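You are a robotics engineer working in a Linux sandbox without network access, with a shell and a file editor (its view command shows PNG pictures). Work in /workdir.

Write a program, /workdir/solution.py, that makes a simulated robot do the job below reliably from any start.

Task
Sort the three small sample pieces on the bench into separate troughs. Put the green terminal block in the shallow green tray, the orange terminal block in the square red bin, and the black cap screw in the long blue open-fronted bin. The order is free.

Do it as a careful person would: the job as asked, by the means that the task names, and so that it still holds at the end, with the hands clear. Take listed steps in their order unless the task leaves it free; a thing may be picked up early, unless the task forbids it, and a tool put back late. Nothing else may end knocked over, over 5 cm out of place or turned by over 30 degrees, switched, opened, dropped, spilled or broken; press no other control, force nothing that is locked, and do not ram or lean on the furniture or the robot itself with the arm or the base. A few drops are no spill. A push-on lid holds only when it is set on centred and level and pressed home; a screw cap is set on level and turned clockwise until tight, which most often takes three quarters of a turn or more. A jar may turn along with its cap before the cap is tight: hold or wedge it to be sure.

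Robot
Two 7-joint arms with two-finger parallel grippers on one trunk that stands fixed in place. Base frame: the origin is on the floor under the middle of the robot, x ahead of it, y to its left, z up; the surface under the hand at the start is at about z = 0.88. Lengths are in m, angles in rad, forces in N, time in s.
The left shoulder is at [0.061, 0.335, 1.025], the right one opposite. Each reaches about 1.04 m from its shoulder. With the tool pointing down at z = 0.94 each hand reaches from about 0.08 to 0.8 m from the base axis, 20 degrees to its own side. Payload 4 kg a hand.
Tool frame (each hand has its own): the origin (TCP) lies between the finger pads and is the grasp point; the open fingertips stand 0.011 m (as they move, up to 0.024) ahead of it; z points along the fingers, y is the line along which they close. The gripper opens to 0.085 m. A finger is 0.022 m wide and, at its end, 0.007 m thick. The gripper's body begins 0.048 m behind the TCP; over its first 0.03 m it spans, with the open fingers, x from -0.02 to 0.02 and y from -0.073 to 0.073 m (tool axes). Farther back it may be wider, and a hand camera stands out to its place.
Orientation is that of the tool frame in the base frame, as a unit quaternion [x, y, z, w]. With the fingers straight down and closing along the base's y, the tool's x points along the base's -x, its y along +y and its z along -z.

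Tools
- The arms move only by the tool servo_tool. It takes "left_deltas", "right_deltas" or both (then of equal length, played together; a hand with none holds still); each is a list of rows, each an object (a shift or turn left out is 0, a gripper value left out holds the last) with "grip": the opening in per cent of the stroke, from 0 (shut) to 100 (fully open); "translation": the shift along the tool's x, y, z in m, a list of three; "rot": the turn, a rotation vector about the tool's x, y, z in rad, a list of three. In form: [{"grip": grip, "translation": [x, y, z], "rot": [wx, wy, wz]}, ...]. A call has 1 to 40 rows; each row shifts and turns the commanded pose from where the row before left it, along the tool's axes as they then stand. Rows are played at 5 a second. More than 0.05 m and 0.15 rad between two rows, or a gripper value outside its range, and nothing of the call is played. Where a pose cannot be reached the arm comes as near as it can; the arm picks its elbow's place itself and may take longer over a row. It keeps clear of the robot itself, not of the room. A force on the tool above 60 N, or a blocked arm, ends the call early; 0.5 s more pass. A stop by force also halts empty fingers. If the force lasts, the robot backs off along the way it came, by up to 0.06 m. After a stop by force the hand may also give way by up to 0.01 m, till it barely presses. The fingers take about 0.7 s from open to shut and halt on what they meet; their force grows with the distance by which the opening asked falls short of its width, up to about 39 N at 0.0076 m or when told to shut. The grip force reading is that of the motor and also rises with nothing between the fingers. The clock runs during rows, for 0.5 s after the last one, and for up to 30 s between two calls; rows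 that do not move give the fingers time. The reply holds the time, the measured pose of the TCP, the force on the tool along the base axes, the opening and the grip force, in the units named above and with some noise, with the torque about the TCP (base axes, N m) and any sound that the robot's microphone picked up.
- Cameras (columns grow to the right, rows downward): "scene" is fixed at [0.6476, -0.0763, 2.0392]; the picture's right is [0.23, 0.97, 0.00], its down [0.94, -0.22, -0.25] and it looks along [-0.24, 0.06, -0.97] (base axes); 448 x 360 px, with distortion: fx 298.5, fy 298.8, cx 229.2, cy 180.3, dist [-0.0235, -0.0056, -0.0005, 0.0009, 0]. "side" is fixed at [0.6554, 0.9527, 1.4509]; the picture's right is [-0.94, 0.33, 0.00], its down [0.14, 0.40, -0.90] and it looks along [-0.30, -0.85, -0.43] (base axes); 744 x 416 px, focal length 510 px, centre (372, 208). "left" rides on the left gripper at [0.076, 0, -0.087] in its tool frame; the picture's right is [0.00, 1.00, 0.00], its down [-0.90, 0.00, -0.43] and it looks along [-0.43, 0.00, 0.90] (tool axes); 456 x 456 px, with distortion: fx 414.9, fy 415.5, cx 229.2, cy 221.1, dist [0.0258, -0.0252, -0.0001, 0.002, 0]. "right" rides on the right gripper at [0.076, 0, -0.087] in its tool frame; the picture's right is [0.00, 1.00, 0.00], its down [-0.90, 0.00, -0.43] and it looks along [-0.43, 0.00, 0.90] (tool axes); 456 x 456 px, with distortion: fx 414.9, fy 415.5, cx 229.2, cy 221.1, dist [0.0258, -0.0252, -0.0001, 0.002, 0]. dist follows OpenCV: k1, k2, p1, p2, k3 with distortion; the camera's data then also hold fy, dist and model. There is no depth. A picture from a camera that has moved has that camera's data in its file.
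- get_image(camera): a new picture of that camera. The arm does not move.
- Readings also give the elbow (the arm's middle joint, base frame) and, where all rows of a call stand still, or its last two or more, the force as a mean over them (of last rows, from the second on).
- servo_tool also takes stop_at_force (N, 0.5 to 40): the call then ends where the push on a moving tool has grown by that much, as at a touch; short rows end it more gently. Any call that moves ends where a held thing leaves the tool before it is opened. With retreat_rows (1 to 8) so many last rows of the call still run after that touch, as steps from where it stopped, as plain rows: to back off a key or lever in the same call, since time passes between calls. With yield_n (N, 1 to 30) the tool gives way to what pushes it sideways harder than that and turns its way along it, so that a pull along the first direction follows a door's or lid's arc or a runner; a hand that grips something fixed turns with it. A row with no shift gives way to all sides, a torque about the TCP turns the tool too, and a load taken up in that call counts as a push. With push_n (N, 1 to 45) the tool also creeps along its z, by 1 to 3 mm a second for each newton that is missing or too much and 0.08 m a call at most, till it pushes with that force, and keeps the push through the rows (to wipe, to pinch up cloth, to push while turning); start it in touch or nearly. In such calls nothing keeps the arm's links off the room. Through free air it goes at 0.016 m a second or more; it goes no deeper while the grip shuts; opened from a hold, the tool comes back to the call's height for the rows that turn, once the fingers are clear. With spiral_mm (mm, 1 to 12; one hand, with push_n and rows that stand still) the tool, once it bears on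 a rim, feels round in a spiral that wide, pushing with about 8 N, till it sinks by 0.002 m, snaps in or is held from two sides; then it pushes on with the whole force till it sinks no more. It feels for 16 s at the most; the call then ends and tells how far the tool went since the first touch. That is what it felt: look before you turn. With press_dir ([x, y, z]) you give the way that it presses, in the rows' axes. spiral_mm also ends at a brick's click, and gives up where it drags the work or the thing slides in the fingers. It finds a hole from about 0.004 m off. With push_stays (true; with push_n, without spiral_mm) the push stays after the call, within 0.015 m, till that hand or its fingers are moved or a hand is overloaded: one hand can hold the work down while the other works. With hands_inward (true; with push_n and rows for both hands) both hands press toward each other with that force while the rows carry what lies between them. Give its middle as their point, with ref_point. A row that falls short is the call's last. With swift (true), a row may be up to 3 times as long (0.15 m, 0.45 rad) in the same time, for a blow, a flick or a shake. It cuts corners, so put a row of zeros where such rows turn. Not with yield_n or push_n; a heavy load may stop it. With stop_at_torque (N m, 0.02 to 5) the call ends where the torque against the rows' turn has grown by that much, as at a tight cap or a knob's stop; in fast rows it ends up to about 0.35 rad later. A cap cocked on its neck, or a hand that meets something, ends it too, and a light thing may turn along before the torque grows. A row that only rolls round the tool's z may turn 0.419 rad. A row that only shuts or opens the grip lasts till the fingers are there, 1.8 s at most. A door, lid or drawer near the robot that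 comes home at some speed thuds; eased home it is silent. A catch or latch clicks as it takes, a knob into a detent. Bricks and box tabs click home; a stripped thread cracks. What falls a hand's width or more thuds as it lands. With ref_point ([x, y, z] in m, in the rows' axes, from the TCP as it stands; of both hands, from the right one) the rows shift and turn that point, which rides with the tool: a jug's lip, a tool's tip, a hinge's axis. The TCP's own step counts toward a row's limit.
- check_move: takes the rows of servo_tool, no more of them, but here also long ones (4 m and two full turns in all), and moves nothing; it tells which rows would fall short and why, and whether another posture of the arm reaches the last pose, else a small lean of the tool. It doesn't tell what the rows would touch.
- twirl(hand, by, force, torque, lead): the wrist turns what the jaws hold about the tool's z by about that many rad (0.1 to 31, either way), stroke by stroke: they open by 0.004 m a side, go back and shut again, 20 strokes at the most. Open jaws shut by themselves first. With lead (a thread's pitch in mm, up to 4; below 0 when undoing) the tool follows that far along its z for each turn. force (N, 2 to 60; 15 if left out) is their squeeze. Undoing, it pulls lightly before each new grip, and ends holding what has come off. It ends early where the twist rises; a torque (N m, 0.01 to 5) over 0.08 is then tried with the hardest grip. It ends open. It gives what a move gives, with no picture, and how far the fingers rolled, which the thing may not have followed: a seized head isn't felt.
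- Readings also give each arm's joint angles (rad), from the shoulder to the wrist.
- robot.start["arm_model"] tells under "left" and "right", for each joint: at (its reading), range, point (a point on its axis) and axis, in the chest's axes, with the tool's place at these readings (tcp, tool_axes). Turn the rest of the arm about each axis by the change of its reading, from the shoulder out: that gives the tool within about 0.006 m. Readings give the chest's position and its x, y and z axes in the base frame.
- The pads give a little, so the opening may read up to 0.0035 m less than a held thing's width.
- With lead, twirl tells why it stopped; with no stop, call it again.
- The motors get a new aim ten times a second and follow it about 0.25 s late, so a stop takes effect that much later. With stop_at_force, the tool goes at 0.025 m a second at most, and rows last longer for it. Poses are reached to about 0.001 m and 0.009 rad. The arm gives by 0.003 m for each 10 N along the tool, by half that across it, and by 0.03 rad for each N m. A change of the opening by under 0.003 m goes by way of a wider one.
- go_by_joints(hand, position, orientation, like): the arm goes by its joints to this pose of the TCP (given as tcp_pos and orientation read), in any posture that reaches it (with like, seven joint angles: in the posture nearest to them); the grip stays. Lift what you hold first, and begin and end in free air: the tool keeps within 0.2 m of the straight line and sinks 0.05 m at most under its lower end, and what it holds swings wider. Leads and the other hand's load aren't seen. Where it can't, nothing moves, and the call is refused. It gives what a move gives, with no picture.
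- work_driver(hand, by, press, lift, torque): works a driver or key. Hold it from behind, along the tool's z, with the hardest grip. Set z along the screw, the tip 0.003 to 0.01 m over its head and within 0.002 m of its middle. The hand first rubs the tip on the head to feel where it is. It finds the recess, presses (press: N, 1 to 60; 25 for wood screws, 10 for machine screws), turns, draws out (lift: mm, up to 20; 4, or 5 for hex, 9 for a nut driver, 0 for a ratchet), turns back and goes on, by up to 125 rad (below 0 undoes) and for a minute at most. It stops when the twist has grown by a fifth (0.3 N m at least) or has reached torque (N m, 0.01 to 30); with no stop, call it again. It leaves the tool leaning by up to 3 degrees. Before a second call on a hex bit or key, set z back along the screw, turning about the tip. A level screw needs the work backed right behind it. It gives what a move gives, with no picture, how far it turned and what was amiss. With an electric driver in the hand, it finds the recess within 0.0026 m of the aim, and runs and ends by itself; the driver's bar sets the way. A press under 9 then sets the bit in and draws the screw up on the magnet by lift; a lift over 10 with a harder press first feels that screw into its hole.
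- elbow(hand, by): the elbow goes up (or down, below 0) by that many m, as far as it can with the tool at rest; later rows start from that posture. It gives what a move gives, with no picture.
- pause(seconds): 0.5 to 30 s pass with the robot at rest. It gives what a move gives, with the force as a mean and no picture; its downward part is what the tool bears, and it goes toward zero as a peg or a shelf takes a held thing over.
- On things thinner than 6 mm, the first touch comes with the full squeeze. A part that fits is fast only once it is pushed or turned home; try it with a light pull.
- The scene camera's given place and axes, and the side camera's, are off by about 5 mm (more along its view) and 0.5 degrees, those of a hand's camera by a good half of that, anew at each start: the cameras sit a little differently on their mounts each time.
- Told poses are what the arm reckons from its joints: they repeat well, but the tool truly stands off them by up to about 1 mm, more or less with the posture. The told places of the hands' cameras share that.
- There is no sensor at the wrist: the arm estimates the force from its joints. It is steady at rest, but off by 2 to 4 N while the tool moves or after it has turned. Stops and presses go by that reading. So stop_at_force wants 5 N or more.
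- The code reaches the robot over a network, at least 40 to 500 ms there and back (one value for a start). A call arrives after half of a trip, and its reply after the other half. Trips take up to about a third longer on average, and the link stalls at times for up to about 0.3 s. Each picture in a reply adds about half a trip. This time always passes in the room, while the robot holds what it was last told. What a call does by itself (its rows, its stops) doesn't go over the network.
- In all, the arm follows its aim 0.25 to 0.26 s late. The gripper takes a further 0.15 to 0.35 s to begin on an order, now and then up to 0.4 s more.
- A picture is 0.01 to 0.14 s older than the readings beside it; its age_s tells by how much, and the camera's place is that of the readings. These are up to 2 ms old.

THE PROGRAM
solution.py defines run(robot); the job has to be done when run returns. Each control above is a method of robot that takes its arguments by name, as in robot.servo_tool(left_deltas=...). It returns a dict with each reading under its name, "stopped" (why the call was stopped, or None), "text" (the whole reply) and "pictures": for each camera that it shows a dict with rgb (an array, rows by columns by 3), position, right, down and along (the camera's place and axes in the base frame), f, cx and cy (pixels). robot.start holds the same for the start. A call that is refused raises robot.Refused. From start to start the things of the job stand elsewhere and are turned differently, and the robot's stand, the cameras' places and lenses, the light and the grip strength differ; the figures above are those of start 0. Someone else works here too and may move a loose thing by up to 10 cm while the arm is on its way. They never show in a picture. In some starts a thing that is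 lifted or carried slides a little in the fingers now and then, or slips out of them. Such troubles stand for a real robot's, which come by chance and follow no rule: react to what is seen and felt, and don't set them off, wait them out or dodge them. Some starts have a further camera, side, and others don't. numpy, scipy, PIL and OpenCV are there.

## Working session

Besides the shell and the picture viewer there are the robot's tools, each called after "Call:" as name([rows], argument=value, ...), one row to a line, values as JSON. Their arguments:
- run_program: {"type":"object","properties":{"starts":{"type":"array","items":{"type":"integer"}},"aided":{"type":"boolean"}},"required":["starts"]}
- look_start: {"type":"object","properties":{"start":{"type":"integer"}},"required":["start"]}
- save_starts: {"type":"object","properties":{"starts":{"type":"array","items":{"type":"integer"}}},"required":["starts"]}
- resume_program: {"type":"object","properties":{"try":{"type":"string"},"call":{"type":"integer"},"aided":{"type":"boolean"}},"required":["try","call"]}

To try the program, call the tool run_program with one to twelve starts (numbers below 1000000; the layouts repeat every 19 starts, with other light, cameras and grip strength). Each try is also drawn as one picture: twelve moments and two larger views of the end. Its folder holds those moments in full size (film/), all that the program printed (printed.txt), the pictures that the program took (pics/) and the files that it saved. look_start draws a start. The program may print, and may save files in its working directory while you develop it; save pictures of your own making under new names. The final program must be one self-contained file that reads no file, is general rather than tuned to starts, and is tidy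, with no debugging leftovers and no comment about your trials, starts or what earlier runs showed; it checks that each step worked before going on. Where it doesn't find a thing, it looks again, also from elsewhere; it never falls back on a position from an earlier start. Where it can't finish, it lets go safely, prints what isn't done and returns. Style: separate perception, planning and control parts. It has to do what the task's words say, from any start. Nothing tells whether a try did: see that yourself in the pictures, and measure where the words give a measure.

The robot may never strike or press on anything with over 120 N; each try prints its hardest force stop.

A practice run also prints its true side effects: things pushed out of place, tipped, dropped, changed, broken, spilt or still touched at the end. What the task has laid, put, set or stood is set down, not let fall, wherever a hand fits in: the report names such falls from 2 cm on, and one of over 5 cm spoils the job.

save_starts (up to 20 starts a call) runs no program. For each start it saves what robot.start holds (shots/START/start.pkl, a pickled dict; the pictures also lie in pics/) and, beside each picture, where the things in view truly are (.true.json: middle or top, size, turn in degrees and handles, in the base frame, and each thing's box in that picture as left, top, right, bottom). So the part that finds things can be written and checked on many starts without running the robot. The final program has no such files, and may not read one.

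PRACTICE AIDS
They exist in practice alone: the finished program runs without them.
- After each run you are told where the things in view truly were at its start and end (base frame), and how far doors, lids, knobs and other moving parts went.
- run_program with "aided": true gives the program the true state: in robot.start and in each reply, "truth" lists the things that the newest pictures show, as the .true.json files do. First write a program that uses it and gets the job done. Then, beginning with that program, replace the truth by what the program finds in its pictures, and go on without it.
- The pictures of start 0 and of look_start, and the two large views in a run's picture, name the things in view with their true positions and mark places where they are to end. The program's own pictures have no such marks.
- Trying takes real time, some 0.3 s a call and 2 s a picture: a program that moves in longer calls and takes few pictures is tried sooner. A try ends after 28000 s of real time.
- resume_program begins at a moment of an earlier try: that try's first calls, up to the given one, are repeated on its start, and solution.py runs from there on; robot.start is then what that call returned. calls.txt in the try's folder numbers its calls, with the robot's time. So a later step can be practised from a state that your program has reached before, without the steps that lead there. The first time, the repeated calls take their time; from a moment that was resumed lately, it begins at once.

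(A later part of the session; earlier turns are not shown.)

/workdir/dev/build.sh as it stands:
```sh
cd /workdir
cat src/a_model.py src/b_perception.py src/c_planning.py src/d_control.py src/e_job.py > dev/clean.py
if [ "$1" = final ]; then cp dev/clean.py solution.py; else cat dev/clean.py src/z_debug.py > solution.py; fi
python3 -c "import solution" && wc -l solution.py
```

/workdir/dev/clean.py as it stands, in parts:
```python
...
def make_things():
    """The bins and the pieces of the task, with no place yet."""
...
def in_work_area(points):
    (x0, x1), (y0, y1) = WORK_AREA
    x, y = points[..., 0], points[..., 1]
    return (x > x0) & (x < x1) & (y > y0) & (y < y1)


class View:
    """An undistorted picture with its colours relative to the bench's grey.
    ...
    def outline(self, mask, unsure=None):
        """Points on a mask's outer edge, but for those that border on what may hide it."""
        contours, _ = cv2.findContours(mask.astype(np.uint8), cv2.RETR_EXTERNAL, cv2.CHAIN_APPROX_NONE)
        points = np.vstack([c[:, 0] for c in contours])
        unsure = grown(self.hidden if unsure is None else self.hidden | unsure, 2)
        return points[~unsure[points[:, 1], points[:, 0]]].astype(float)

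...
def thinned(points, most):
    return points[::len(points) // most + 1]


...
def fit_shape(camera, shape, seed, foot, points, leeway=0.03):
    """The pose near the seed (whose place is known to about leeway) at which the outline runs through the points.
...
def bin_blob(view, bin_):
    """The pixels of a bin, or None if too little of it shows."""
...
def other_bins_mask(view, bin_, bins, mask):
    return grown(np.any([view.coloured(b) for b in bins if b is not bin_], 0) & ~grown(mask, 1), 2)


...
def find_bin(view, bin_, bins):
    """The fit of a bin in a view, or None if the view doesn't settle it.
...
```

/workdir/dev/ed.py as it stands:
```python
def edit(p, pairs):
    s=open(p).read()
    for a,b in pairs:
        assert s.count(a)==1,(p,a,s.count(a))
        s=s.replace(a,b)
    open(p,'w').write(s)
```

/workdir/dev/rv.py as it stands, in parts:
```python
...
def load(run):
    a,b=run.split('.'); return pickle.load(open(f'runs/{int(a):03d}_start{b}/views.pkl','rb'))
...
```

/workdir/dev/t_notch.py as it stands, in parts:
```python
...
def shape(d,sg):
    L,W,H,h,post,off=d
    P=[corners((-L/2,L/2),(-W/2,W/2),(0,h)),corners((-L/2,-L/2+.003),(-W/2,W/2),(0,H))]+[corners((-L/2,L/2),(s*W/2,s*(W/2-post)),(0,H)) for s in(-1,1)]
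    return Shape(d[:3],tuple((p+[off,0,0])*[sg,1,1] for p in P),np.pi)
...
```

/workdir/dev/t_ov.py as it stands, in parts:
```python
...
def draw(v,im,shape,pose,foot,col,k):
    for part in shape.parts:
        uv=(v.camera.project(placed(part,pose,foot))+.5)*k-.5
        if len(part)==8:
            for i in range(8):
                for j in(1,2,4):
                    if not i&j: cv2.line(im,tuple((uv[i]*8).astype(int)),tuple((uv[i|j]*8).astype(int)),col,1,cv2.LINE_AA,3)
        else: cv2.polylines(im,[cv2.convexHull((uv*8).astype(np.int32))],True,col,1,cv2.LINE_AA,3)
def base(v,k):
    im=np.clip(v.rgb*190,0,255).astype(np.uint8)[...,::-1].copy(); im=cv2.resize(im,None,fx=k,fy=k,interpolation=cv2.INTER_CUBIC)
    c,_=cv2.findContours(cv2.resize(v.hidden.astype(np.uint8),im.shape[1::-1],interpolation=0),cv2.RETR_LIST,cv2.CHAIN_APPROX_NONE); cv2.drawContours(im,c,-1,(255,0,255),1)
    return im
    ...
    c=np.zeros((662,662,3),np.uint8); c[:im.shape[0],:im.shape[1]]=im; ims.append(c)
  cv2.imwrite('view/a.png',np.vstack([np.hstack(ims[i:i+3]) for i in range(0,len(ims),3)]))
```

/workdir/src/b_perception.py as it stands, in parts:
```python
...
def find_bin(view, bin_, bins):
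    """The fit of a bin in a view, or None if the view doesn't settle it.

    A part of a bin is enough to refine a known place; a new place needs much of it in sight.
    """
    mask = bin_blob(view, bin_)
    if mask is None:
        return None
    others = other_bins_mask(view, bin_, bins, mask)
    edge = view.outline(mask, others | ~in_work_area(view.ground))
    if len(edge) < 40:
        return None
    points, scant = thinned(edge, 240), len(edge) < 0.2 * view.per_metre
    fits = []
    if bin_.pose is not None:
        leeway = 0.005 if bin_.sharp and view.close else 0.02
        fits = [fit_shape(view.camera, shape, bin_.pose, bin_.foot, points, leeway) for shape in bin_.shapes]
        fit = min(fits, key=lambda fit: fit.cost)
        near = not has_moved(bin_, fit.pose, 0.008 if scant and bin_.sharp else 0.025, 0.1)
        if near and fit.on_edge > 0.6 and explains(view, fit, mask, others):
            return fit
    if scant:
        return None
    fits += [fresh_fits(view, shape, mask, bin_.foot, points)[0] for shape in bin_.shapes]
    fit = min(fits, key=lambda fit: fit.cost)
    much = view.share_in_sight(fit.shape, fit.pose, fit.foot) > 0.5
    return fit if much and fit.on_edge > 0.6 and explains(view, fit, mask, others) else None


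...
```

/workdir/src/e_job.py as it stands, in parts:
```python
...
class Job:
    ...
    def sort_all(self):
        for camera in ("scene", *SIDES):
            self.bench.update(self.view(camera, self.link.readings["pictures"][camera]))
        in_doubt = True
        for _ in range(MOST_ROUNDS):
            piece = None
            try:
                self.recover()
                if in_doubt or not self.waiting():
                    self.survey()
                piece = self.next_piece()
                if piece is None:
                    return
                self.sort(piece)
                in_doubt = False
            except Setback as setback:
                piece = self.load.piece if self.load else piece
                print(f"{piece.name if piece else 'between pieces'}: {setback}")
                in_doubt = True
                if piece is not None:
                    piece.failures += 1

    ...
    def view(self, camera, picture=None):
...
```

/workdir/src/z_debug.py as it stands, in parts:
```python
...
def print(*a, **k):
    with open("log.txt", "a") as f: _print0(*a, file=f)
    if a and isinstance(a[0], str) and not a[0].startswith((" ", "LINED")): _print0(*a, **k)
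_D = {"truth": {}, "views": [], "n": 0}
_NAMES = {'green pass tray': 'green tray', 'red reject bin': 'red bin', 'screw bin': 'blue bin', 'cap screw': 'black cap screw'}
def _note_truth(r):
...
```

```bash
cd /workdir && for f in runs/026_start306 runs/026_start307 runs/028_start311 runs/028_start312; do echo "== $f"; grep -B6 "left the fingers" $f/log.txt | grep -v "^   v" | cut -c1-260; done; echo; grep -B5 -A3 "watch stopped" runs/028_start317/log.txt | cut -c1-150; python3 dev/t_watch.py 028 | tail -18
```

```text
== runs/026_start306
 watch z=0.942 pick True
 descend #55 right to [0.437 0.028 0.906] lean 0.00: height -0.7 mm; lateral [-0.5 -0.1] [0.5, -0.9, 0.4] [ 0.4  0.7 -0.5  1.4  0.4  1.1  0.6]
 grip #56 0.000 -> 0.0272
     #58 t=88.8 right stop: stopped in row 7 (right hand): the held thing left the tool; the commanded pose is now the measured one [0.5932, 0.0314, 1.0701] [-0.3, 0.1, -0.9] w 0.0 []
 grip #59 0.008 -> 0.0079
green terminal block: it left the fingers
--
 watch z=0.978 release True
     #106 t=158.2 left stop: stopped in row 7 (left hand): the held thing left the tool; the commanded pose is now the measured one [0.5626, 0.4298, 0.9533] [2.1, 0.7, -0.7] w 0.0 []
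 descend #106 left to [0.562 0.43  0.909] lean 0.00: height 44.4 mm; lateral [ 0.1 -0.3] [2.1, 0.7, -0.7] [-0.1  0.6  0.2  1.4 -0.1  1.2 -1.1]
 grip #107 0.008 -> 0.0079
black cap screw: it left the fingers
== runs/026_start307
 watch z=0.948 pick True
 descend #106 left to [ 0.377 -0.032  0.905] lean 0.00: height -1.6 mm; lateral [0.2 0. ] [-0.4, 1.8, 3.9] [ 0.8  0.5 -0.1  1.6  0.   1.  -0.9]
 grip #108 0.000 -> 0.0079
     #110 t=168.8 left stop: stopped in row 9 (left hand): the held thing left the tool; the commanded pose is now the measured one [0.4406, 0.1749, 1.0607] [1.6, 0.2, -0.6] w 0.0 ['heard: thud']
 grip #111 0.008 -> 0.0079
black cap screw: it left the fingers
--
 watch z=0.943 pick True
 descend #135 left to [0.466 0.115 0.907] lean 0.11: height -1.9 mm; lateral [ 0.3 -0.4] [0.3, 1.8, 3.6] [ 0.5  0.4  0.1  1.8 -0.1  0.8 -1. ]
 grip #137 0.000 -> 0.0127
     #139 t=208.1 left stop: None [0.4918, 0.3368, 1.095] [1.2, 1.0, -3.4] w 0.0 ['heard: thud']
 grip #140 0.008 -> 0.0079
black cap screw: it left the fingers
== runs/028_start311
 watch z=0.939 pick True
 descend #94 left to [ 0.396 -0.105  0.905] lean 0.00: height -1.6 mm; lateral [-0.2 -0.2] [0.3, 1.1, 4.1] [ 0.8  0.7 -0.2  1.3  0.2  1.1  0.3]
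 grip #96 0.000 -> 0.0079
     #99 t=170.5 left stop: None [0.6921, 0.2102, 1.0939] [0.1, 1.9, -2.4] w 0.0 ['heard: thud']
 grip #100 0.008 -> 0.0079
black cap screw: it left the fingers
== runs/028_start312
 watch z=0.964 pick True
 descend #123 left to [ 0.555 -0.185  0.906] lean 0.28: height -1.3 mm; lateral [-2.1 -1.4] [-0.3, -0.5, 4.7] [ 0.9  0.9  0.3  1.  -0.2  1.   0.1]
 grip #125 0.000 -> 0.0081
     #126 t=222.4 left stop: stopped in row 10 (left hand): the held thing left the tool; the commanded pose is now the measured one [0.5522, -0.1856, 0.999] [1.2, -0.4, 0.2] w 0.0 []
 grip #127 0.008 -> 0.0081
black cap screw: it left the fingers

   v43 #100 scene grB[1.8 -1.3 0.1] reB[1.4 1.4 0.8] blB[-2.8 3.5 0.7]
 watch z=0.978 pick True
   v44 #102 left grB[1.7 -0.8 0.1] bl[-0.4 0.5 0.1]
   v45 #103 scene grB[1.7 -0.8 0.1] reB[1.4 1.4 0.8] blB[-2.8 3.5 0.7]
 watch z=0.942 pick False
watch stopped pick at 0.942
 descend #103 left to [0.497 0.086 0.907] lean 0.11: height 34.4 mm; lateral [0.4 0.3] [1.7, -0.6, 0.0] [ 0.2  0.6 -0.5  1.6  0.4  1.1 -2.7]
black cap screw: something was moved or met on the way down
   v46 #107 scene grB[1.7 -0.8 0.1] reB[1.4 1.4 0.8] blB[-2.8 3.5 0.7] bl[-0.4 0.5 0.1]
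runs/028_start315/views.pkl 38 left green tray 0.0101 [ 0.5592 -0.0828  1.0129]
runs/028_start315/views.pkl 40 left green tray 0.0125 [ 0.5592 -0.0823  0.9811]
runs/028_start317/views.pkl 51 left blue bin 0.005 [0.4858 0.1397 1.0233]
('hand', 'pick', 'blue bin') 24 6 [4.8 6.5 8. ]
('hand', 'pick', 'green tray') 53 10 [ 3.8 10.4 12.5]
('hand', 'pick', 'red bin') 30 11 [2.7 5.2 5.3]
('hand', 'piece', 'black cap screw', 'high') 24 23 [1.1 1.7 1.9]
('hand', 'piece', 'black cap screw', 'low') 10 10 [1.2 1.8 1.9]
('hand', 'piece', 'green terminal block', 'high') 19 19 [0.9 1.4 1.9]
('hand', 'piece', 'green terminal block', 'low') 10 9 [1.2 2.3 2.3]
('hand', 'piece', 'orange terminal block', 'high') 21 20 [1.1 1.7 1.9]
('hand', 'piece', 'orange terminal block', 'low') 1 1 [0.6 0.6 0.6]
('scene', 'pick', 'blue bin') 24 24 [5.1 8.  8. ]
('scene', 'pick', 'green tray') 53 53 [ 4.4  5.1 12.5]
('scene', 'pick', 'red bin') 30 30 [3.1 5.3 6.6]
('scene', 'rel', 'blue bin') 32 32 [ 2.6 16.  17.4]
('scene', 'rel', 'green tray') 26 26 [2.3 5.1 5.1]
('scene', 'rel', 'red bin') 22 21 [0.9 2.1 5.9]
```

```bash
cd /workdir && grep -nE "blB\[(-?1[0-9]\.|[-0-9.]+ -?1[0-9]\.)" runs/028_start*/log.txt | cut -c1-150 | head -20
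```

```text
runs/028_start314/log.txt:1:   v0 #0 scene grB[-3.7 2.2 -0.3] reB[-2.2 2.0 -0.3] blB[4.0 19.3 -0.6] gr[-7.0 -5.8 -36.7] or[-3.0 0.7 1.1]
runs/028_start314/log.txt:4:   v3 #5 scene grB[0.6 2.4 -0.4] reB[0.2 -0.7 0.1] blB[3.7 18.5 -0.4] gr[2.4 1.3 0.3] or[-2.0 -0.2 3.6] bl[-1.2 -0.8 0.5]
runs/028_start314/log.txt:5:   v4 #7 left blB[14.0 14.0 0.3] gr[2.3 0.7 1.2]
runs/028_start314/log.txt:11:   v9 #16 scene grB[4.5 -3.8 0.0] reB[0.2 -0.7 0.1] blB[14.0 14.0 0.3] gr[-0.0 0.0 -0.3] or[-2.0 -0.2 3.6] bl[-1.2 -0.8 0
runs/028_start314/log.txt:14:   v11 #19 scene grB[4.5 -3.8 0.0] reB[0.2 -0.7 0.1] blB[14.0 14.0 0.3] gr[-0.3 0.5 -0.4] or[-2.0 -0.2 3.6] bl[-1.2 -0.8 
runs/028_start314/log.txt:17:   v13 #22 scene grB[4.5 -3.8 0.0] reB[0.2 -0.7 0.1] blB[14.0 14.0 0.3] or[-2.0 -0.2 3.6] bl[-1.2 -0.8 0.5]
runs/028_start314/log.txt:20:   v15 #25 scene grB[4.5 -3.8 0.0] reB[0.2 -0.7 0.1] blB[14.0 14.0 0.3] or[-2.0 -0.2 3.6] bl[-1.2 -0.8 0.5]
runs/028_start314/log.txt:23:   v17 #28 scene grB[4.5 -3.8 0.0] reB[0.2 -0.7 0.1] blB[14.0 14.0 0.3] or[-2.0 -0.2 3.6] bl[-1.2 -0.8 0.5]
runs/028_start314/log.txt:28:   v19 #37 scene grB[0.1 2.0 -0.1] reB[0.2 -0.7 0.1] blB[14.0 14.0 0.3] or[-2.0 -0.2 3.6] bl[-1.2 -0.8 0.5]
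runs/028_start314/log.txt:30:   v20 #39 scene grB[0.1 2.0 -0.1] reB[0.2 -0.7 0.1] blB[14.0 14.0 0.3] or[-2.0 -0.2 3.6] bl[-1.2 -0.8 0.5]
runs/028_start314/log.txt:43:   v27 #61 scene grB[1.9 4.0 0.2] reB[0.7 1.5 0.2] blB[14.0 14.0 0.3] bl[6.7 -2.6 0.2]
runs/028_start314/log.txt:46:   v29 #64 scene grB[1.9 4.0 0.2] reB[0.6 1.2 0.2] blB[14.0 14.0 0.3] bl[6.7 -2.6 0.2]
runs/028_start314/log.txt:49:   v31 #67 scene grB[1.9 4.0 0.2] reB[0.6 1.2 0.2] blB[14.0 14.0 0.3] bl[6.7 -2.6 0.2]
runs/028_start314/log.txt:54:   v33 #76 scene grB[1.9 4.0 0.2] reB[0.8 0.4 0.2] blB[14.0 14.0 0.3] bl[6.7 -2.6 0.2]
runs/028_start314/log.txt:56:   v34 #78 scene grB[1.9 4.0 0.2] reB[0.8 0.4 0.2] blB[14.0 14.0 0.3] bl[6.7 -2.6 0.2]
runs/028_start314/log.txt:63:   v37 #90 scene grB[1.9 4.0 0.2] reB[0.8 0.8 0.5] blB[14.0 14.0 0.3]
runs/028_start314/log.txt:66:   v39 #93 scene grB[1.9 4.0 0.2] reB[0.8 0.8 0.5] blB[14.0 14.0 0.3]
runs/028_start314/log.txt:69:   v41 #96 scene grB[1.9 4.0 0.2] reB[0.8 0.8 0.5] blB[14.0 14.0 0.3]
runs/028_start314/log.txt:73:   v42 #104 left blB[7.6 15.6 0.2]
runs/028_start314/log.txt:74:   v43 #107 scene grB[1.9 4.0 0.2] reB[0.8 0.8 0.5] blB[7.6 15.6 0.2]
```

```bash
cd /workdir && sed -n 70,90p runs/028_start314/log.txt | cut -c1-200; python3 - <<'E'
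import sys,pickle; sys.path.insert(0,'dev')
from t_ov import *
V=pickle.load(open('runs/028_start314/views.pkl','rb'))
ims=[];k=1.3;S=int(456*k)+1
for i in (3,4,42):
    r=V[i]; v=View(r['name'],r['picture'],r['readings'],*r['args']); im=base(v,k)
    bins,_=make_things(); b=bins[2]
    for x in bins: x.pose=r['before'].get(x.name)
    t=[t for t in r['truth'] if t['name']=='screw bin'][0]; T=np.array([*t['centre'][:2],np.radians(t['yaw']+90)])
    m=bin_blob(v,b); pts=v.outline(m,other_bins_mask(v,b,bins,m)|~in_work_area(v.ground))
    for p in pts: cv2.circle(im,tuple(((p+.5)*k).astype(int)),1,(0,0,0),-1)
    b.sharp=i==42
    f=find_bin(v,b,bins); print(i,t.get('handles'),f.pose,b.shapes.index(f.shape),f.spread,f.on_edge,f.cost,len(pts)/v.per_metre,T)
    for s in b.shapes:
        g=fit_shape(v.camera,s,T,b.foot,thinned(pts,240),0.02); print('   from truth',b.shapes.index(s),(g.pose-T).round(4),g.cost,g.on_edge)
    draw(v,im,f.shape,f.pose,f.foot,(0,255,255),k)
    c=np.zeros((S,S,3),np.uint8); c[:im.shape[0],:im.shape[1]]=im; ims.append(c)
cv2.imwrite('view/a.png',np.hstack(ims))
E
```

```text
 watch z=0.949 pick True
 descend #98 left to [0.337 0.029 0.905] lean 0.00: height -1.6 mm; lateral [-0.2 -0.5] [0.4, -0.6, 0.3] [ 0.6  0.4 -0.4  1.8  0.2  0.9 -1.9]
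 grip #100 0.000 -> 0.0075
   v42 #104 left blB[7.6 15.6 0.2]
   v43 #107 scene grB[1.9 4.0 0.2] reB[0.8 0.8 0.5] blB[7.6 15.6 0.2]
 watch z=1.062 release True
   v44 #109 scene grB[1.9 4.0 0.2] reB[0.8 0.8 0.5] blB[7.6 15.6 0.2]
 watch z=1.027 release True
   v45 #111 scene grB[1.9 4.0 0.2] reB[0.8 0.8 0.5] blB[7.6 15.6 0.2]
 watch z=0.981 release True
   v46 #113 scene grB[1.9 4.0 0.2] reB[0.8 0.8 0.5] blB[7.6 15.6 0.2]
 watch z=0.946 release True
     #115 t=185.2 left stop: stopped in row 10 (left hand): the force on the tool changed by as much as was asked; the commanded pose now l [0.687, 0.3277, 0.9086] [-0.2, -0.3, -0.2] w 0.0075 []
 descend #115 left to [0.687 0.329 0.909] lean 0.00: height -0.3 mm; lateral [ 0.5 -1.1] [-0.2, -0.3, -0.2] [-0.1  0.9 -0.2  0.9  0.1  1.3 -1.2]
 grip #116 0.015 -> 0.0156
   v47 #119 left blB[-0.5 -2.2 0.4] bl[0.1 0.7 0.5]
   v48 #122 scene grB[1.9 4.0 0.2] reB[0.8 0.8 0.5] blB[-0.5 -2.2 0.4]
green terminal block is in the green tray
orange terminal block is in the red bin
black cap screw is in the blue bin
cpu 14 s
3 [[0.643, 0.231, 0.945]] [0.69266994 0.35451569 1.14429754] 1 0.0022923998516427755 0.865979381443299 0.7297741229211341 0.7601712692142881 [0.689      0.336      1.15191731]
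   from truth 0 [ 0.005   0.0218 -0.0074] 1.5946268002960222 0.7628865979381443
   from truth 1 [ 0.0033  0.0175 -0.0073] 0.7604616018769198 0.8814432989690721
4 [[0.643, 0.231, 0.945]] [0.70302401 0.34998305 1.15793115] 0 0.019999999958816326 1.0 0.0744685028823936 0.08252754104438584 [0.689      0.336      1.15191731]
   from truth 0 [ 0.0069 -0.0024  0.006 ] 0.06814762671928709 1.0
   from truth 1 [ 0.0069 -0.0024  0.006 ] 0.06814762674371871 1.0
42 [[0.643, 0.231, 0.945]] [0.69660186 0.35164188 1.15575888] 0 0.001912909257893678 0.890625 0.666381420138307 0.6206585303413534 [0.689      0.336      1.15191731]
   from truth 0 [0.0065 0.0131 0.0038] 0.6161257693178486 0.890625
   from truth 1 [-0.0003 -0.0024  0.0049] 0.3091930039175402 1.0
```

View /workdir/view/a.png

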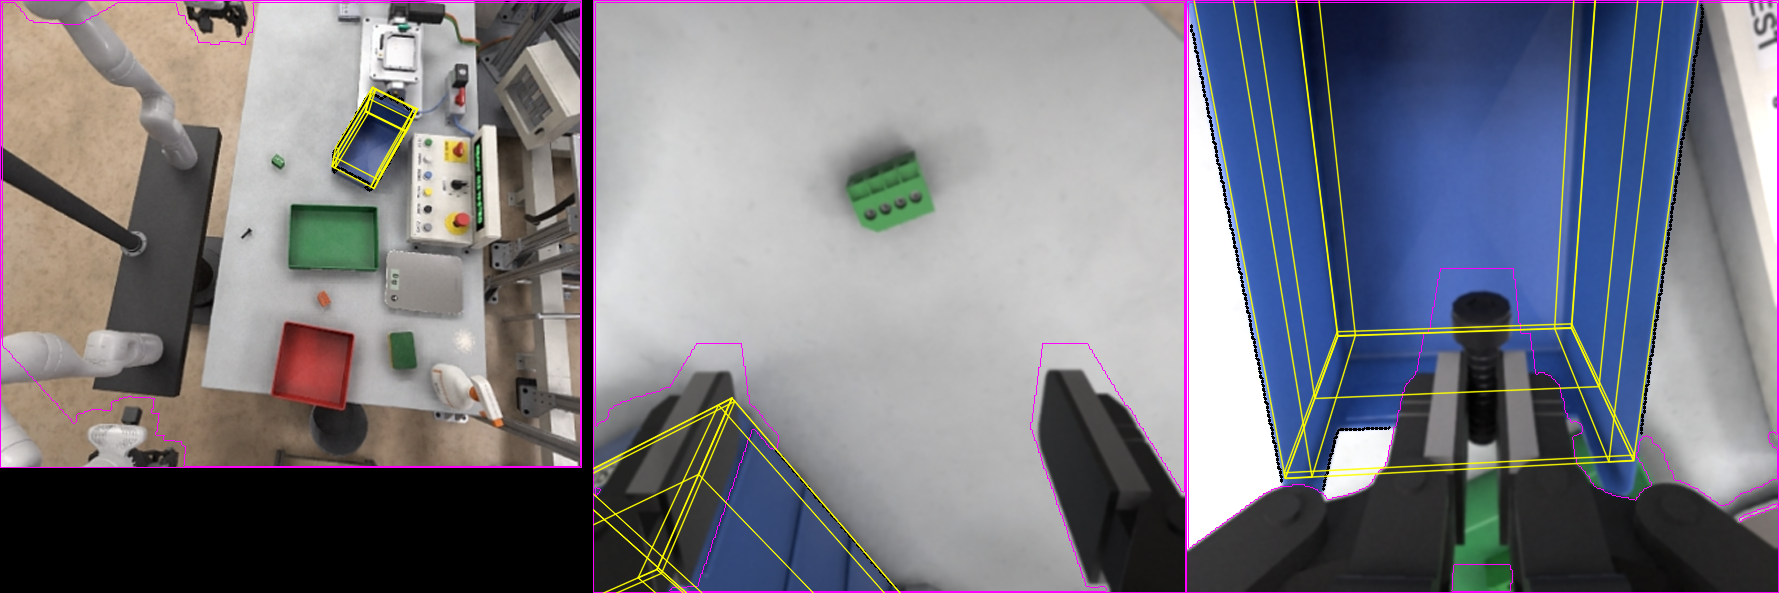

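```bash
cd /workdir && python3 dev/t_refit.py 026 028 017 | grep -v ", 0, 'scene'" | grep -v "'scene', " | head -12; python3 - <<'E'
import sys; sys.path.insert(0,'/workdir/dev')
from ed import edit
edit('/workdir/src/b_perception.py', [
('leeway = 0.005 if bin_.sharp and view.close else 0.02','leeway = max(0.005, bin_.spread) if bin_.sharp and view.close else 0.02'),
])
E
sh dev/build.sh; python3 dev/t_refit.py 026 028 017 | grep -v ", 0, 'scene'" | grep -v "'scene', " | head -12
```

```text
scene 1755 new seen 1748 old seen 1751 new [ 3.4  8.  19.8 22.3] old [ 3.4  8.1 19.8 25. ]
hand 2910 new seen 774 old seen 793 new [ 2.7  5.8  9.2 19.8] old [ 2.8  6.  16.1 25. ]
('028_start314', 4, 'left', 'blue bin', True, True) [0.02 0.02]
('028_start314', 42, 'left', 'blue bin', True, True) [0.017 0.017]
1632 solution.py
scene 1755 new seen 1748 old seen 1751 new [ 3.4  7.9 19.8 22.3] old [ 3.4  8.1 19.8 25. ]
hand 2910 new seen 774 old seen 793 new [ 2.7  5.7  9.1 19.8] old [ 2.8  6.  16.1 25. ]
('028_start314', 4, 'left', 'blue bin', True, True) [0.02 0.02]
```

```bash
cd /workdir && sh dev/build.sh final && diff final_v1.py solution.py; awk 'length>120' solution.py | wc -l; python3 -m pyflakes solution.py 2>&1 | head; grep -nEi "debug|truth|pickle|open\(|start [0-9]" solution.py; cp solution.py final_v2.py
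```

```text
1553 solution.py
416c416
<     def outline(self, mask, unsure=None, most=240):
---
>     def outline(self, mask, unsure=None):
421,422c421
<         points = points[~unsure[points[:, 1], points[:, 0]]]
<         return points[::len(points) // most + 1].astype(float)
---
>         return points[~unsure[points[:, 1], points[:, 0]]].astype(float)
434a434,437
> def thinned(points, most):
>     return points[::len(points) // most + 1]
> 
> 
539,540c542,543
<     points = view.outline(mask, others | ~in_work_area(view.ground))
<     if len(points) < 40:
---
>     edge = view.outline(mask, others | ~in_work_area(view.ground))
>     if len(edge) < 40:
541a545
>     points, scant = thinned(edge, 240), len(edge) < 0.2 * view.per_metre
544c548
<         leeway = 0.005 if bin_.sharp and view.close else 0.02
---
>         leeway = max(0.005, bin_.spread) if bin_.sharp and view.close else 0.02
547c551,552
<         if not has_moved(bin_, fit.pose, 0.025, 0.1) and fit.on_edge > 0.6 and explains(view, fit, mask, others):
---
>         near = not has_moved(bin_, fit.pose, 0.008 if scant and bin_.sharp else 0.025, 0.1)
>         if near and fit.on_edge > 0.6 and explains(view, fit, mask, others):
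548a554,555
>     if scant:
>         return None
609c616
<         points = view.outline(mask, most=100)
---
>         points = thinned(view.outline(mask), 100)
714a722
> NEAR = 0.18                 # from the TCP: a thing within this may be moved into the hand's way
820c828,830
<         """The pose, lifted till the hand is free to travel."""
---
>         """The pose, lifted till the hand is free to travel and turn, even if something near it is moved."""
>         lowest = self.top_near(pose.position, NEAR) + TRAVEL_CLEARANCE + boxes[:, 5].max()
>         pose = pose.shifted(max(0.0, lowest - pose.position[2]) * UP)
974d983
<     The hand climbs to clear the bins near its way too, since these may be moved meanwhile.
986c995
<     over = np.array([obstacles.top_near(place, 0.18) for place in places]) + tip_reach(width) + TRAVEL_CLEARANCE
---
>     over = np.array([obstacles.top_near(place, NEAR) for place in places]) + tip_reach(width) + TRAVEL_CLEARANCE
1003a1013
> STAGE = 4                               # poses of a descent that are played between two looks
1124,1125c1134,1138
<     def descend(self, path, beyond):
<         """Goes down a path and so far beyond, or till it touches; returns its height over the path's end."""
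---
>     def descend(self, path, beyond, is_free=lambda: True):
>         """Goes down a path and so far beyond; returns its height over the path's end.
> 
>         It goes in stages and stops at a touch, or where is_free() says no before a stage.
>         """
1130c1143,1144
<         if not self.follow(narrow, NARROW_STEP, guarded=True):
---
>         stages = np.array_split(narrow, max(1, round(len(narrow) / STAGE)))
>         if all(is_free() and not self.follow(stage, NARROW_STEP, guarded=True) for stage in stages):
1155c1169
< SET_DOWN_SLACK = 0.02       # a touch this far over the floor still counts as the piece's
---
> SET_DOWN_SLACK = 0.024      # a touch this far over the floor still counts as the piece's
1241a1256,1267
>     def watch(self, hand, piece=None):
>         """A check, by new pictures, that the things near a hand and the piece that it goes for stay in place."""
>         places = {thing: thing.pose for thing in self.obstacles().things}
> 
>         def unmoved():
>             self.check_load()
>             for camera in (hand.side, "scene") if piece else ("scene",):
>                 self.observe(camera)
>             return all(distance(thing.pose, place) < (0.008 if thing is piece else 0.02)
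>                        for thing, place in places.items() if thing is piece or thing.covers(hand.pose.position, NEAR))
>         return unmoved
> 
1403,1406c1429,1430
<             before = piece.pose
<             if grasp is None or not piece.sharp:
<                 seen = self.look(hand, piece.middle, HIGH_LOOK)
<             else:
---
>             before, aimed = piece.pose, grasp is not None and piece.sharp
>             if aimed:
1407a1432,1433
>             else:
>                 seen = self.look(hand, piece.middle, HIGH_LOOK)
1415d1440
<                 low = hand.pose.position[2] < BENCH_Z + HIGH_LOOK + 0.02
1420c1445
<                 if low and grasp.arm is hand.arm:
---
>                 if aimed and grasp.arm is hand.arm:
1433,1434c1458,1459
<         if hand.descend(grasp.path, 0.004 if piece.shape.thin else 0.0) > 0.004:
<             raise Setback("the fingers met something on the way down")
---
>         if hand.descend(grasp.path, 0.004 if piece.shape.thin else 0.0, self.watch(hand, piece)) > 0.004:
>             raise Setback("something was moved or met on the way down")
1507c1532
<         height = hand.descend(release.path, 0.008)
---
>         height = hand.descend(release.path, 0.008, self.watch(hand))
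0
python3.13: No module named pyflakes
```

Call:
run_program(starts=[2000,2001,2002,2003,2004,2005,2006,2007,2008,2009], aided=false)

```text
start 2000: the program ran to its end; ended at 271 s after 156 calls; force stops 0; side effects: none; picture: runs/029_start2000/film.png
truly, at the start (base frame, m): terminal block middle [0.488, 0.029, 0.893], turned 123.0 degrees; green pass tray middle [0.659, 0.069, 0.902], turned 87.0 degrees; terminal block middle [0.409, -0.251, 0.893], turned -172.0 degrees; red reject bin middle [0.645, -0.263, 0.92], turned 1.0 degrees; cap screw middle [0.346, -0.052, 0.886], turned 105.0 degrees; screw bin middle [0.459, 0.351, 0.942], turned -66.0 degrees
truly, at the end (base frame, m): terminal block middle [0.658, 0.067, 0.897], turned 177.0 degrees; green pass tray middle [0.659, 0.069, 0.902], turned 87.0 degrees; terminal block middle [0.646, -0.263, 0.897], turned -178.0 degrees; red reject bin middle [0.645, -0.263, 0.92], turned 1.0 degrees; cap screw middle [0.43, 0.338, 0.889], turned -156.0 degrees; screw bin middle [0.459, 0.351, 0.942], turned -66.0 degrees
truly, parts that move: top drawer slides from 0 (shut) to 420 (open) mm: 0 at the start, 0 to 0 on the way, 0 at the end; parts scale tare button slides from 0 (shut) to 2 (open) mm: -0 at the start, -0 to -0 on the way, -0 at the end; zero button slides from 0 (shut) to 4 (open) mm: -0 at the start, -0 to -0 on the way, -0 at the end; home button slides from 0 (shut) to 4 (open) mm: -0 at the start, -0 to -0 on the way, -0 at the end; shuttle button slides from 0 (shut) to 4 (open) mm: -0 at the start, -0 to -0 on the way, -0 at the end; index button slides from 0 (shut) to 4 (open) mm: -0 at the start, -0 to -0 on the way, -0 at the end; station button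 slides from 0 (shut) to 4 (open) mm: -0 at the start, -0 to -0 on the way, -0 at the end; test button slides from 0 (shut) to 4 (open) mm: -0 at the start, -0 to -0 on the way, -0 at the end
orange terminal block: it left the fingers
green terminal block: the fingers shut to 0.000 m, which isn't its width
green terminal block is in the green tray
orange terminal block is in the red bin
black cap screw is in the blue bin

start 2001: the program ran to its end; ended at 206 s after 112 calls; force stops 0; side effects: none; picture: runs/029_start2001/film.png
truly, at the start (base frame, m): terminal block middle [0.35, 0.2, 0.893], turned 175.0 degrees; green pass tray middle [0.546, -0.003, 0.902], turned 5.0 degrees; terminal block middle [0.462, -0.303, 0.893], turned -158.0 degrees; red reject bin middle [0.636, -0.343, 0.92], turned -97.0 degrees; cap screw middle [0.373, -0.012, 0.886], turned -93.0 degrees; screw bin middle [0.741, 0.263, 0.942], turned 172.0 degrees
truly, at the end (base frame, m): terminal block middle [0.547, -0.002, 0.897], turned -175.0 degrees; green pass tray middle [0.546, -0.003, 0.902], turned 5.0 degrees; terminal block middle [0.636, -0.341, 0.897], turned 173.0 degrees; red reject bin middle [0.636, -0.343, 0.92], turned -97.0 degrees; cap screw middle [0.737, 0.231, 0.889], turned -98.0 degrees; screw bin middle [0.741, 0.263, 0.942], turned 172.0 degrees
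truly, parts that move: parts scale tare button slides from 0 (shut) to 2 (open) mm: -0 at the start, -0 to -0 on the way, -0 at the end; top drawer slides from 0 (shut) to 420 (open) mm: 0 at the start, 0 to 0 on the way, 0 at the end; middle drawer slides from 0 (shut) to 420 (open) mm: 0 at the start, 0 to 0 on the way, 0 at the end; degreaser spray bottle trigger turns from 0 (shut) to 20 (open) degrees: -0 at the start, -0 to -0 on the way, -0 at the end; zero button slides from 0 (shut) to 4 (open) mm: -0 at the start, -0 to -0 on the way, -0 at the end; home button slides from 0 (shut) to 4 (open) mm: -0 at the start, -0 to -0 on the way, -0 at the end; shuttle button slides from 0 (shut) to 4 (open) mm: -0 at the start, -0 to -0 on the way, -0 at the end; index button slides from 0 (shut) to 4 (open) mm: -0 at the start, -0 to -0 on the way, -0 at the end
green terminal block is in the green tray
orange terminal block is in the red bin
black cap screw is in the blue bin

start 2002: the program ran to its end; ended at 263 s after 147 calls; force stops 0; side effects: none; picture: runs/029_start2002/film.png
truly, at the start (base frame, m): terminal block middle [0.4, 0.257, 0.893], turned 77.0 degrees; green pass tray middle [0.616, -0.076, 0.902], turned -177.0 degrees; terminal block middle [0.348, -0.061, 0.893], turned -114.0 degrees; red reject bin middle [0.45, -0.325, 0.92], turned -176.0 degrees; cap screw middle [0.394, -0.101, 0.886], turned 101.0 degrees; screw bin middle [0.722, 0.221, 0.942], turned 129.0 degrees
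truly, at the end (base frame, m): terminal block middle [0.617, -0.076, 0.897], turned 94.0 degrees; green pass tray middle [0.616, -0.076, 0.902], turned -177.0 degrees; terminal block middle [0.45, -0.325, 0.897], turned -176.0 degrees; red reject bin middle [0.45, -0.325, 0.92], turned -176.0 degrees; cap screw middle [0.703, 0.207, 0.889], turned 39.0 degrees; screw bin middle [0.722, 0.221, 0.942], turned 129.0 degrees
truly, parts that move: parts scale tare button slides from 0 (shut) to 2 (open) mm: -0 at the start, -0 to -0 on the way, -0 at the end; home button slides from 0 (shut) to 4 (open) mm: -0 at the start, -0 to -0 on the way, -0 at the end; zero button slides from 0 (shut) to 4 (open) mm: -0 at the start, -0 to -0 on the way, -0 at the end; shuttle button slides from 0 (shut) to 4 (open) mm: -0 at the start, -0 to -0 on the way, -0 at the end; index button slides from 0 (shut) to 4 (open) mm: -0 at the start, -0 to -0 on the way, -0 at the end; top drawer slides from 0 (shut) to 420 (open) mm: 0 at the start, 0 to 0 on the way, 0 at the end; emergency stop slides from 0 (shut) to 9 (open) mm: 0 at the start, 0 to 0 on the way, 0 at the end; station button slides from 0 (shut) to 4 (open) mm: -0 at the start, -0 to -0 on the way, -0 at the end
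black cap screw: the fingers shut to 0.000 m, which isn't its width
green terminal block is in the green tray
orange terminal block is in the red bin
black cap screw is in the blue bin

start 2003: the program ran to its end; ended at 309 s after 154 calls; force stops 0; side effects: none; picture: runs/029_start2003/film.png
truly, at the start (base frame, m): terminal block middle [0.473, 0.22, 0.893], turned -94.0 degrees; green pass tray middle [0.681, 0.056, 0.902], turned -79.0 degrees; terminal block middle [0.448, -0.12, 0.893], turned -40.0 degrees; red reject bin middle [0.697, -0.258, 0.92], turned -3.0 degrees; cap screw middle [0.559, -0.191, 0.886], turned -68.0 degrees; screw bin middle [0.645, 0.353, 0.942], turned -4.0 degrees
truly, at the end (base frame, m): terminal block middle [0.68, 0.058, 0.897], turned -79.0 degrees; green pass tray middle [0.681, 0.056, 0.902], turned -79.0 degrees; terminal block middle [0.696, -0.259, 0.897], turned -93.0 degrees; red reject bin middle [0.697, -0.258, 0.92], turned -3.0 degrees; cap screw middle [0.647, 0.376, 0.889], turned -95.0 degrees; screw bin middle [0.645, 0.353, 0.942], turned -4.0 degrees
truly, parts that move: top drawer slides from 0 (shut) to 420 (open) mm: 0 at the start, 0 to 0 on the way, 0 at the end; parts scale tare button slides from 0 (shut) to 2 (open) mm: -0 at the start, -0 to -0 on the way, -0 at the end; zero button slides from 0 (shut) to 4 (open) mm: -0 at the start, -0 to -0 on the way, -0 at the end; home button slides from 0 (shut) to 4 (open) mm: -0 at the start, -0 to -0 on the way, -0 at the end; shuttle button slides from 0 (shut) to 4 (open) mm: -0 at the start, -0 to -0 on the way, -0 at the end; index button slides from 0 (shut) to 4 (open) mm: -0 at the start, -0 to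 -0 on the way, -0 at the end; emergency stop slides from 0 (shut) to 9 (open) mm: 0 at the start, 0 to 0 on the way, 0 at the end; station button slides from 0 (shut) to 4 (open) mm: -0 at the start, -0 to -0 on the way, -0 at the end
black cap screw: the fingers shut to 0.000 m, which isn't its width
green terminal block is in the green tray
orange terminal block is in the red bin
black cap screw is in the blue bin

start 2004: the program ran to its end; ended at 175 s after 124 calls; force stops 0; side effects: none; picture: runs/029_start2004/film.png
truly, at the start (base frame, m): terminal block middle [0.337, -0.01, 0.893], turned -54.0 degrees; green pass tray middle [0.606, 0.021, 0.902], turned 128.0 degrees; terminal block middle [0.307, 0.071, 0.893], turned -178.0 degrees; red reject bin middle [0.598, -0.258, 0.92], turned -174.0 degrees; cap screw middle [0.4, -0.196, 0.886], turned -169.0 degrees; screw bin middle [0.53, 0.494, 0.942], turned 4.0 degrees
truly, at the end (base frame, m): terminal block middle [0.608, 0.02, 0.897], turned -52.0 degrees; green pass tray middle [0.606, 0.021, 0.902], turned 128.0 degrees; terminal block middle [0.599, -0.257, 0.897], turned 96.0 degrees; red reject bin middle [0.598, -0.258, 0.92], turned -174.0 degrees; cap screw middle [0.532, 0.462, 0.889], turned -87.0 degrees; screw bin middle [0.53, 0.494, 0.942], turned 4.0 degrees
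truly, parts that move: top drawer slides from 0 (shut) to 420 (open) mm: 0 at the start, 0 to 0 on the way, 0 at the end; middle drawer slides from 0 (shut) to 420 (open) mm: 0 at the start, 0 to 0 on the way, 0 at the end; parts scale tare button slides from 0 (shut) to 2 (open) mm: -0 at the start, -0 to -0 on the way, -0 at the end; zero button slides from 0 (shut) to 4 (open) mm: -0 at the start, -0 to -0 on the way, -0 at the end; home button slides from 0 (shut) to 4 (open) mm: -0 at the start, -0 to -0 on the way, -0 at the end; shuttle button slides from 0 (shut) to 4 (open) mm: -0 at the start, -0 to -0 on the way, -0 at the end; emergency stop slides from 0 (shut) to 9 (open) mm: 0 at the start, 0 to 0 on the way, 0 at the end; index button slides from 0 (shut) to 4 (open) mm: -0 at the start, -0 to -0 on the way, -0 at the end
black cap screw: it left the fingers
green terminal block is in the green tray
orange terminal block is in the red bin
black cap screw is in the blue bin

start 2005: the program ran to its end; ended at 201 s after 135 calls; force stops 0; side effects: none; picture: runs/029_start2005/film.png
truly, at the start (base frame, m): terminal block middle [0.412, 0.274, 0.893], turned -32.0 degrees; green pass tray middle [0.6, 0.04, 0.902], turned 4.0 degrees; terminal block middle [0.586, -0.14, 0.893], turned 126.0 degrees; red reject bin middle [0.57, -0.317, 0.92], turned -95.0 degrees; cap screw middle [0.339, 0.032, 0.886], turned 50.0 degrees; screw bin middle [0.689, 0.336, 0.942], turned -24.0 degrees
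truly, at the end (base frame, m): terminal block middle [0.599, 0.039, 0.897], turned -87.0 degrees; green pass tray middle [0.6, 0.04, 0.902], turned 4.0 degrees; terminal block middle [0.571, -0.316, 0.897], turned 85.0 degrees; red reject bin middle [0.57, -0.317, 0.92], turned -95.0 degrees; cap screw middle [0.702, 0.364, 0.89], turned 66.0 degrees; screw bin middle [0.689, 0.336, 0.942], turned -24.0 degrees
truly, parts that move: test fixture clamp turns from 90 (shut) to 0 (open) degrees: 0 at the start, 0 to 0 on the way, 0 at the end; parts scale tare button slides from 0 (shut) to 2 (open) mm: -0 at the start, -0 to -0 on the way, -0 at the end; zero button slides from 0 (shut) to 4 (open) mm: -0 at the start, -0 to -0 on the way, -0 at the end; top drawer slides from 0 (shut) to 420 (open) mm: 0 at the start, 0 to 0 on the way, 0 at the end; home button slides from 0 (shut) to 4 (open) mm: -0 at the start, -0 to -0 on the way, -0 at the end; degreaser spray bottle trigger turns from 0 (shut) to 20 (open) degrees: -0 at the start, -0 to -0 on the way, -0 at the end; shuttle button slides from 0 (shut) to 4 (open) mm: -0 at the start, -0 to -0 on the way, -0 at the end; emergency stop slides from 0 (shut) to 9 (open) mm: 0 at the start, 0 to 0 on the way, 0 at the end
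green terminal block: the fingers shut to 0.000 m, which isn't its width
green terminal block is in the green tray
orange terminal block is in the red bin
black cap screw is in the blue bin

start 2006: the program ran to its end; ended at 237 s after 134 calls; force stops 0; side effects: none; picture: runs/029_start2006/film.png
truly, at the start (base frame, m): terminal block middle [0.456, -0.012, 0.893], turned -88.0 degrees; green pass tray middle [0.73, -0.07, 0.902], turned -90.0 degrees; terminal block middle [0.594, -0.182, 0.893], turned 118.0 degrees; red reject bin middle [0.641, -0.35, 0.92], turned 147.0 degrees; cap screw middle [0.558, -0.078, 0.886], turned 112.0 degrees; screw bin middle [0.537, 0.236, 0.942], turned 7.0 degrees
truly, at the end (base frame, m): terminal block middle [0.71, -0.096, 0.897], turned -90.0 degrees; green pass tray middle [0.73, -0.07, 0.902], turned -90.0 degrees; terminal block middle [0.64, -0.349, 0.897], turned 57.0 degrees; red reject bin middle [0.641, -0.35, 0.92], turned 147.0 degrees; cap screw middle [0.537, 0.26, 0.89], turned 95.0 degrees; screw bin middle [0.537, 0.236, 0.942], turned 7.0 degrees
truly, parts that move: top drawer slides from 0 (shut) to 420 (open) mm: 0 at the start, 0 to 0 on the way, 0 at the end; parts scale tare button slides from 0 (shut) to 2 (open) mm: -0 at the start, -0 to -0 on the way, -0 at the end; zero button slides from 0 (shut) to 4 (open) mm: -0 at the start, -0 to -0 on the way, -0 at the end; middle drawer slides from 0 (shut) to 420 (open) mm: 0 at the start, 0 to 0 on the way, 0 at the end; home button slides from 0 (shut) to 4 (open) mm: -0 at the start, -0 to -0 on the way, -0 at the end; test fixture tilting table turns from 0 (shut) to 65 (open) degrees: 0 at the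 start, 0 to 0 on the way, 0 at the end
green terminal block: something was moved or met on the way down
black cap screw: it left the fingers
green terminal block is in the green tray
orange terminal block is in the red bin
black cap screw is in the blue bin

start 2007: the program ran to its end; ended at 191 s after 125 calls; force stops 0; side effects: none; picture: runs/029_start2007/film.png
truly, at the start (base frame, m): terminal block middle [0.45, 0.149, 0.893], turned 77.0 degrees; green pass tray middle [0.628, 0.03, 0.902], turned -90.0 degrees; terminal block middle [0.4, -0.239, 0.893], turned -150.0 degrees; red reject bin middle [0.539, -0.277, 0.92], turned 93.0 degrees; cap screw middle [0.355, 0.262, 0.886], turned -165.0 degrees; screw bin middle [0.44, 0.469, 0.942], turned 86.0 degrees
truly, at the end (base frame, m): terminal block middle [0.628, 0.031, 0.897], turned 90.0 degrees; green pass tray middle [0.628, 0.03, 0.902], turned -90.0 degrees; terminal block middle [0.545, -0.277, 0.897], turned -176.0 degrees; red reject bin middle [0.539, -0.277, 0.92], turned 93.0 degrees; cap screw middle [0.407, 0.475, 0.889], turned 172.0 degrees; screw bin middle [0.44, 0.469, 0.942], turned 86.0 degrees
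truly, parts that move: zero button slides from 0 (shut) to 4 (open) mm: -0 at the start, -0 to -0 on the way, -0 at the end; home button slides from 0 (shut) to 4 (open) mm: -0 at the start, -0 to -0 on the way, -0 at the end; parts scale tare button slides from 0 (shut) to 2 (open) mm: -0 at the start, -0 to -0 on the way, -0 at the end; top drawer slides from 0 (shut) to 420 (open) mm: 0 at the start, 0 to 0 on the way, 0 at the end; test fixture clamp pad slides from 0 (shut) to 3 (open) mm: -0 at the start, -0 to -0 on the way, -0 at the end; test fixture clamp turns from 90 (shut) to 0 (open) degrees: 0 at the start, 0 to 0 on the way, 0 at the end; test fixture tilting table turns from 0 (shut) to 65 (open) degrees: 0 at the start, 0 to 0 on the way, 0 at the end
green terminal block is in the green tray
orange terminal block is in the red bin
black cap screw is in the blue bin

start 2008: the program ran to its end; ended at 198 s after 139 calls; force stops 0; side effects: none; picture: runs/029_start2008/film.png
truly, at the start (base frame, m): terminal block middle [0.397, 0.125, 0.893], turned 104.0 degrees; green pass tray middle [0.629, -0.02, 0.902], turned -90.0 degrees; terminal block middle [0.359, -0.115, 0.893], turned 28.0 degrees; red reject bin middle [0.512, -0.307, 0.92], turned 39.0 degrees; cap screw middle [0.5, 0.082, 0.886], turned -77.0 degrees; screw bin middle [0.523, 0.31, 0.942], turned 136.0 degrees
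truly, at the end (base frame, m): terminal block middle [0.628, -0.019, 0.897], turned 90.0 degrees; green pass tray middle [0.629, -0.02, 0.902], turned -90.0 degrees; terminal block middle [0.513, -0.307, 0.897], turned 40.0 degrees; red reject bin middle [0.512, -0.307, 0.92], turned 39.0 degrees; cap screw middle [0.529, 0.311, 0.89], turned -133.0 degrees; screw bin middle [0.523, 0.31, 0.942], turned 136.0 degrees
truly, parts that move: top drawer slides from 0 (shut) to 420 (open) mm: 0 at the start, 0 to 0 on the way, 0 at the end; parts scale tare button slides from 0 (shut) to 2 (open) mm: -0 at the start, -0 to -0 on the way, -0 at the end; zero button slides from 0 (shut) to 4 (open) mm: -0 at the start, -0 to -0 on the way, -0 at the end; home button slides from 0 (shut) to 4 (open) mm: -0 at the start, -0 to -0 on the way, -0 at the end; shuttle button slides from 0 (shut) to 4 (open) mm: -0 at the start, -0 to -0 on the way, -0 at the end; emergency stop slides from 0 (shut) to 9 (open) mm: 0 at the start, 0 to 0 on the way, 0 at the end; index button slides from 0 (shut) to 4 (open) mm: -0 at the start, -0 to -0 on the way, -0 at the end; station button slides from 0 (shut) to 4 (open) mm: -0 at the start, -0 to -0 on the way, -0 at the end
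black cap screw: it left the fingers
green terminal block is in the green tray
orange terminal block is in the red bin
black cap screw is in the blue bin

start 2009: the program ran to its end; ended at 214 s after 138 calls; force stops 0; side effects: none; picture: runs/029_start2009/film.png
truly, at the start (base frame, m): terminal block middle [0.395, 0.255, 0.893], turned -26.0 degrees; green pass tray middle [0.612, -0.059, 0.902], turned 15.0 degrees; terminal block middle [0.404, -0.333, 0.893], turned 124.0 degrees; red reject bin middle [0.557, -0.334, 0.92], turned 163.0 degrees; cap screw middle [0.438, 0.138, 0.886], turned -25.0 degrees; screw bin middle [0.674, 0.292, 0.942], turned -95.0 degrees
truly, at the end (base frame, m): terminal block middle [0.611, -0.059, 0.897], turned -75.0 degrees; green pass tray middle [0.612, -0.059, 0.902], turned 15.0 degrees; terminal block middle [0.636, -0.322, 0.897], turned 163.0 degrees; red reject bin middle [0.635, -0.324, 0.92], turned 163.0 degrees; cap screw middle [0.651, 0.295, 0.889], turned -5.0 degrees; screw bin middle [0.674, 0.292, 0.942], turned -95.0 degrees
truly, parts that move: parts scale tare button slides from 0 (shut) to 2 (open) mm: -0 at the start, -0 to -0 on the way, -0 at the end; zero button slides from 0 (shut) to 4 (open) mm: -0 at the start, -0 to -0 on the way, -0 at the end; top drawer slides from 0 (shut) to 420 (open) mm: 0 at the start, 0 to 0 on the way, 0 at the end; home button slides from 0 (shut) to 4 (open) mm: -0 at the start, -0 to -0 on the way, -0 at the end; shuttle button slides from 0 (shut) to 4 (open) mm: -0 at the start, -0 to -0 on the way, -0 at the end; index button slides from 0 (shut) to 4 (open) mm: -0 at the start, -0 to -0 on the way, -0 at the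 end; middle drawer slides from 0 (shut) to 420 (open) mm: 0 at the start, 0 to 0 on the way, 0 at the end; degreaser spray bottle trigger turns from 0 (shut) to 20 (open) degrees: -0 at the start, -0 to -0 on the way, -0 at the end
orange terminal block: something was moved or met on the way down
green terminal block is in the green tray
orange terminal block is in the red bin
black cap screw is in the blue bin
```

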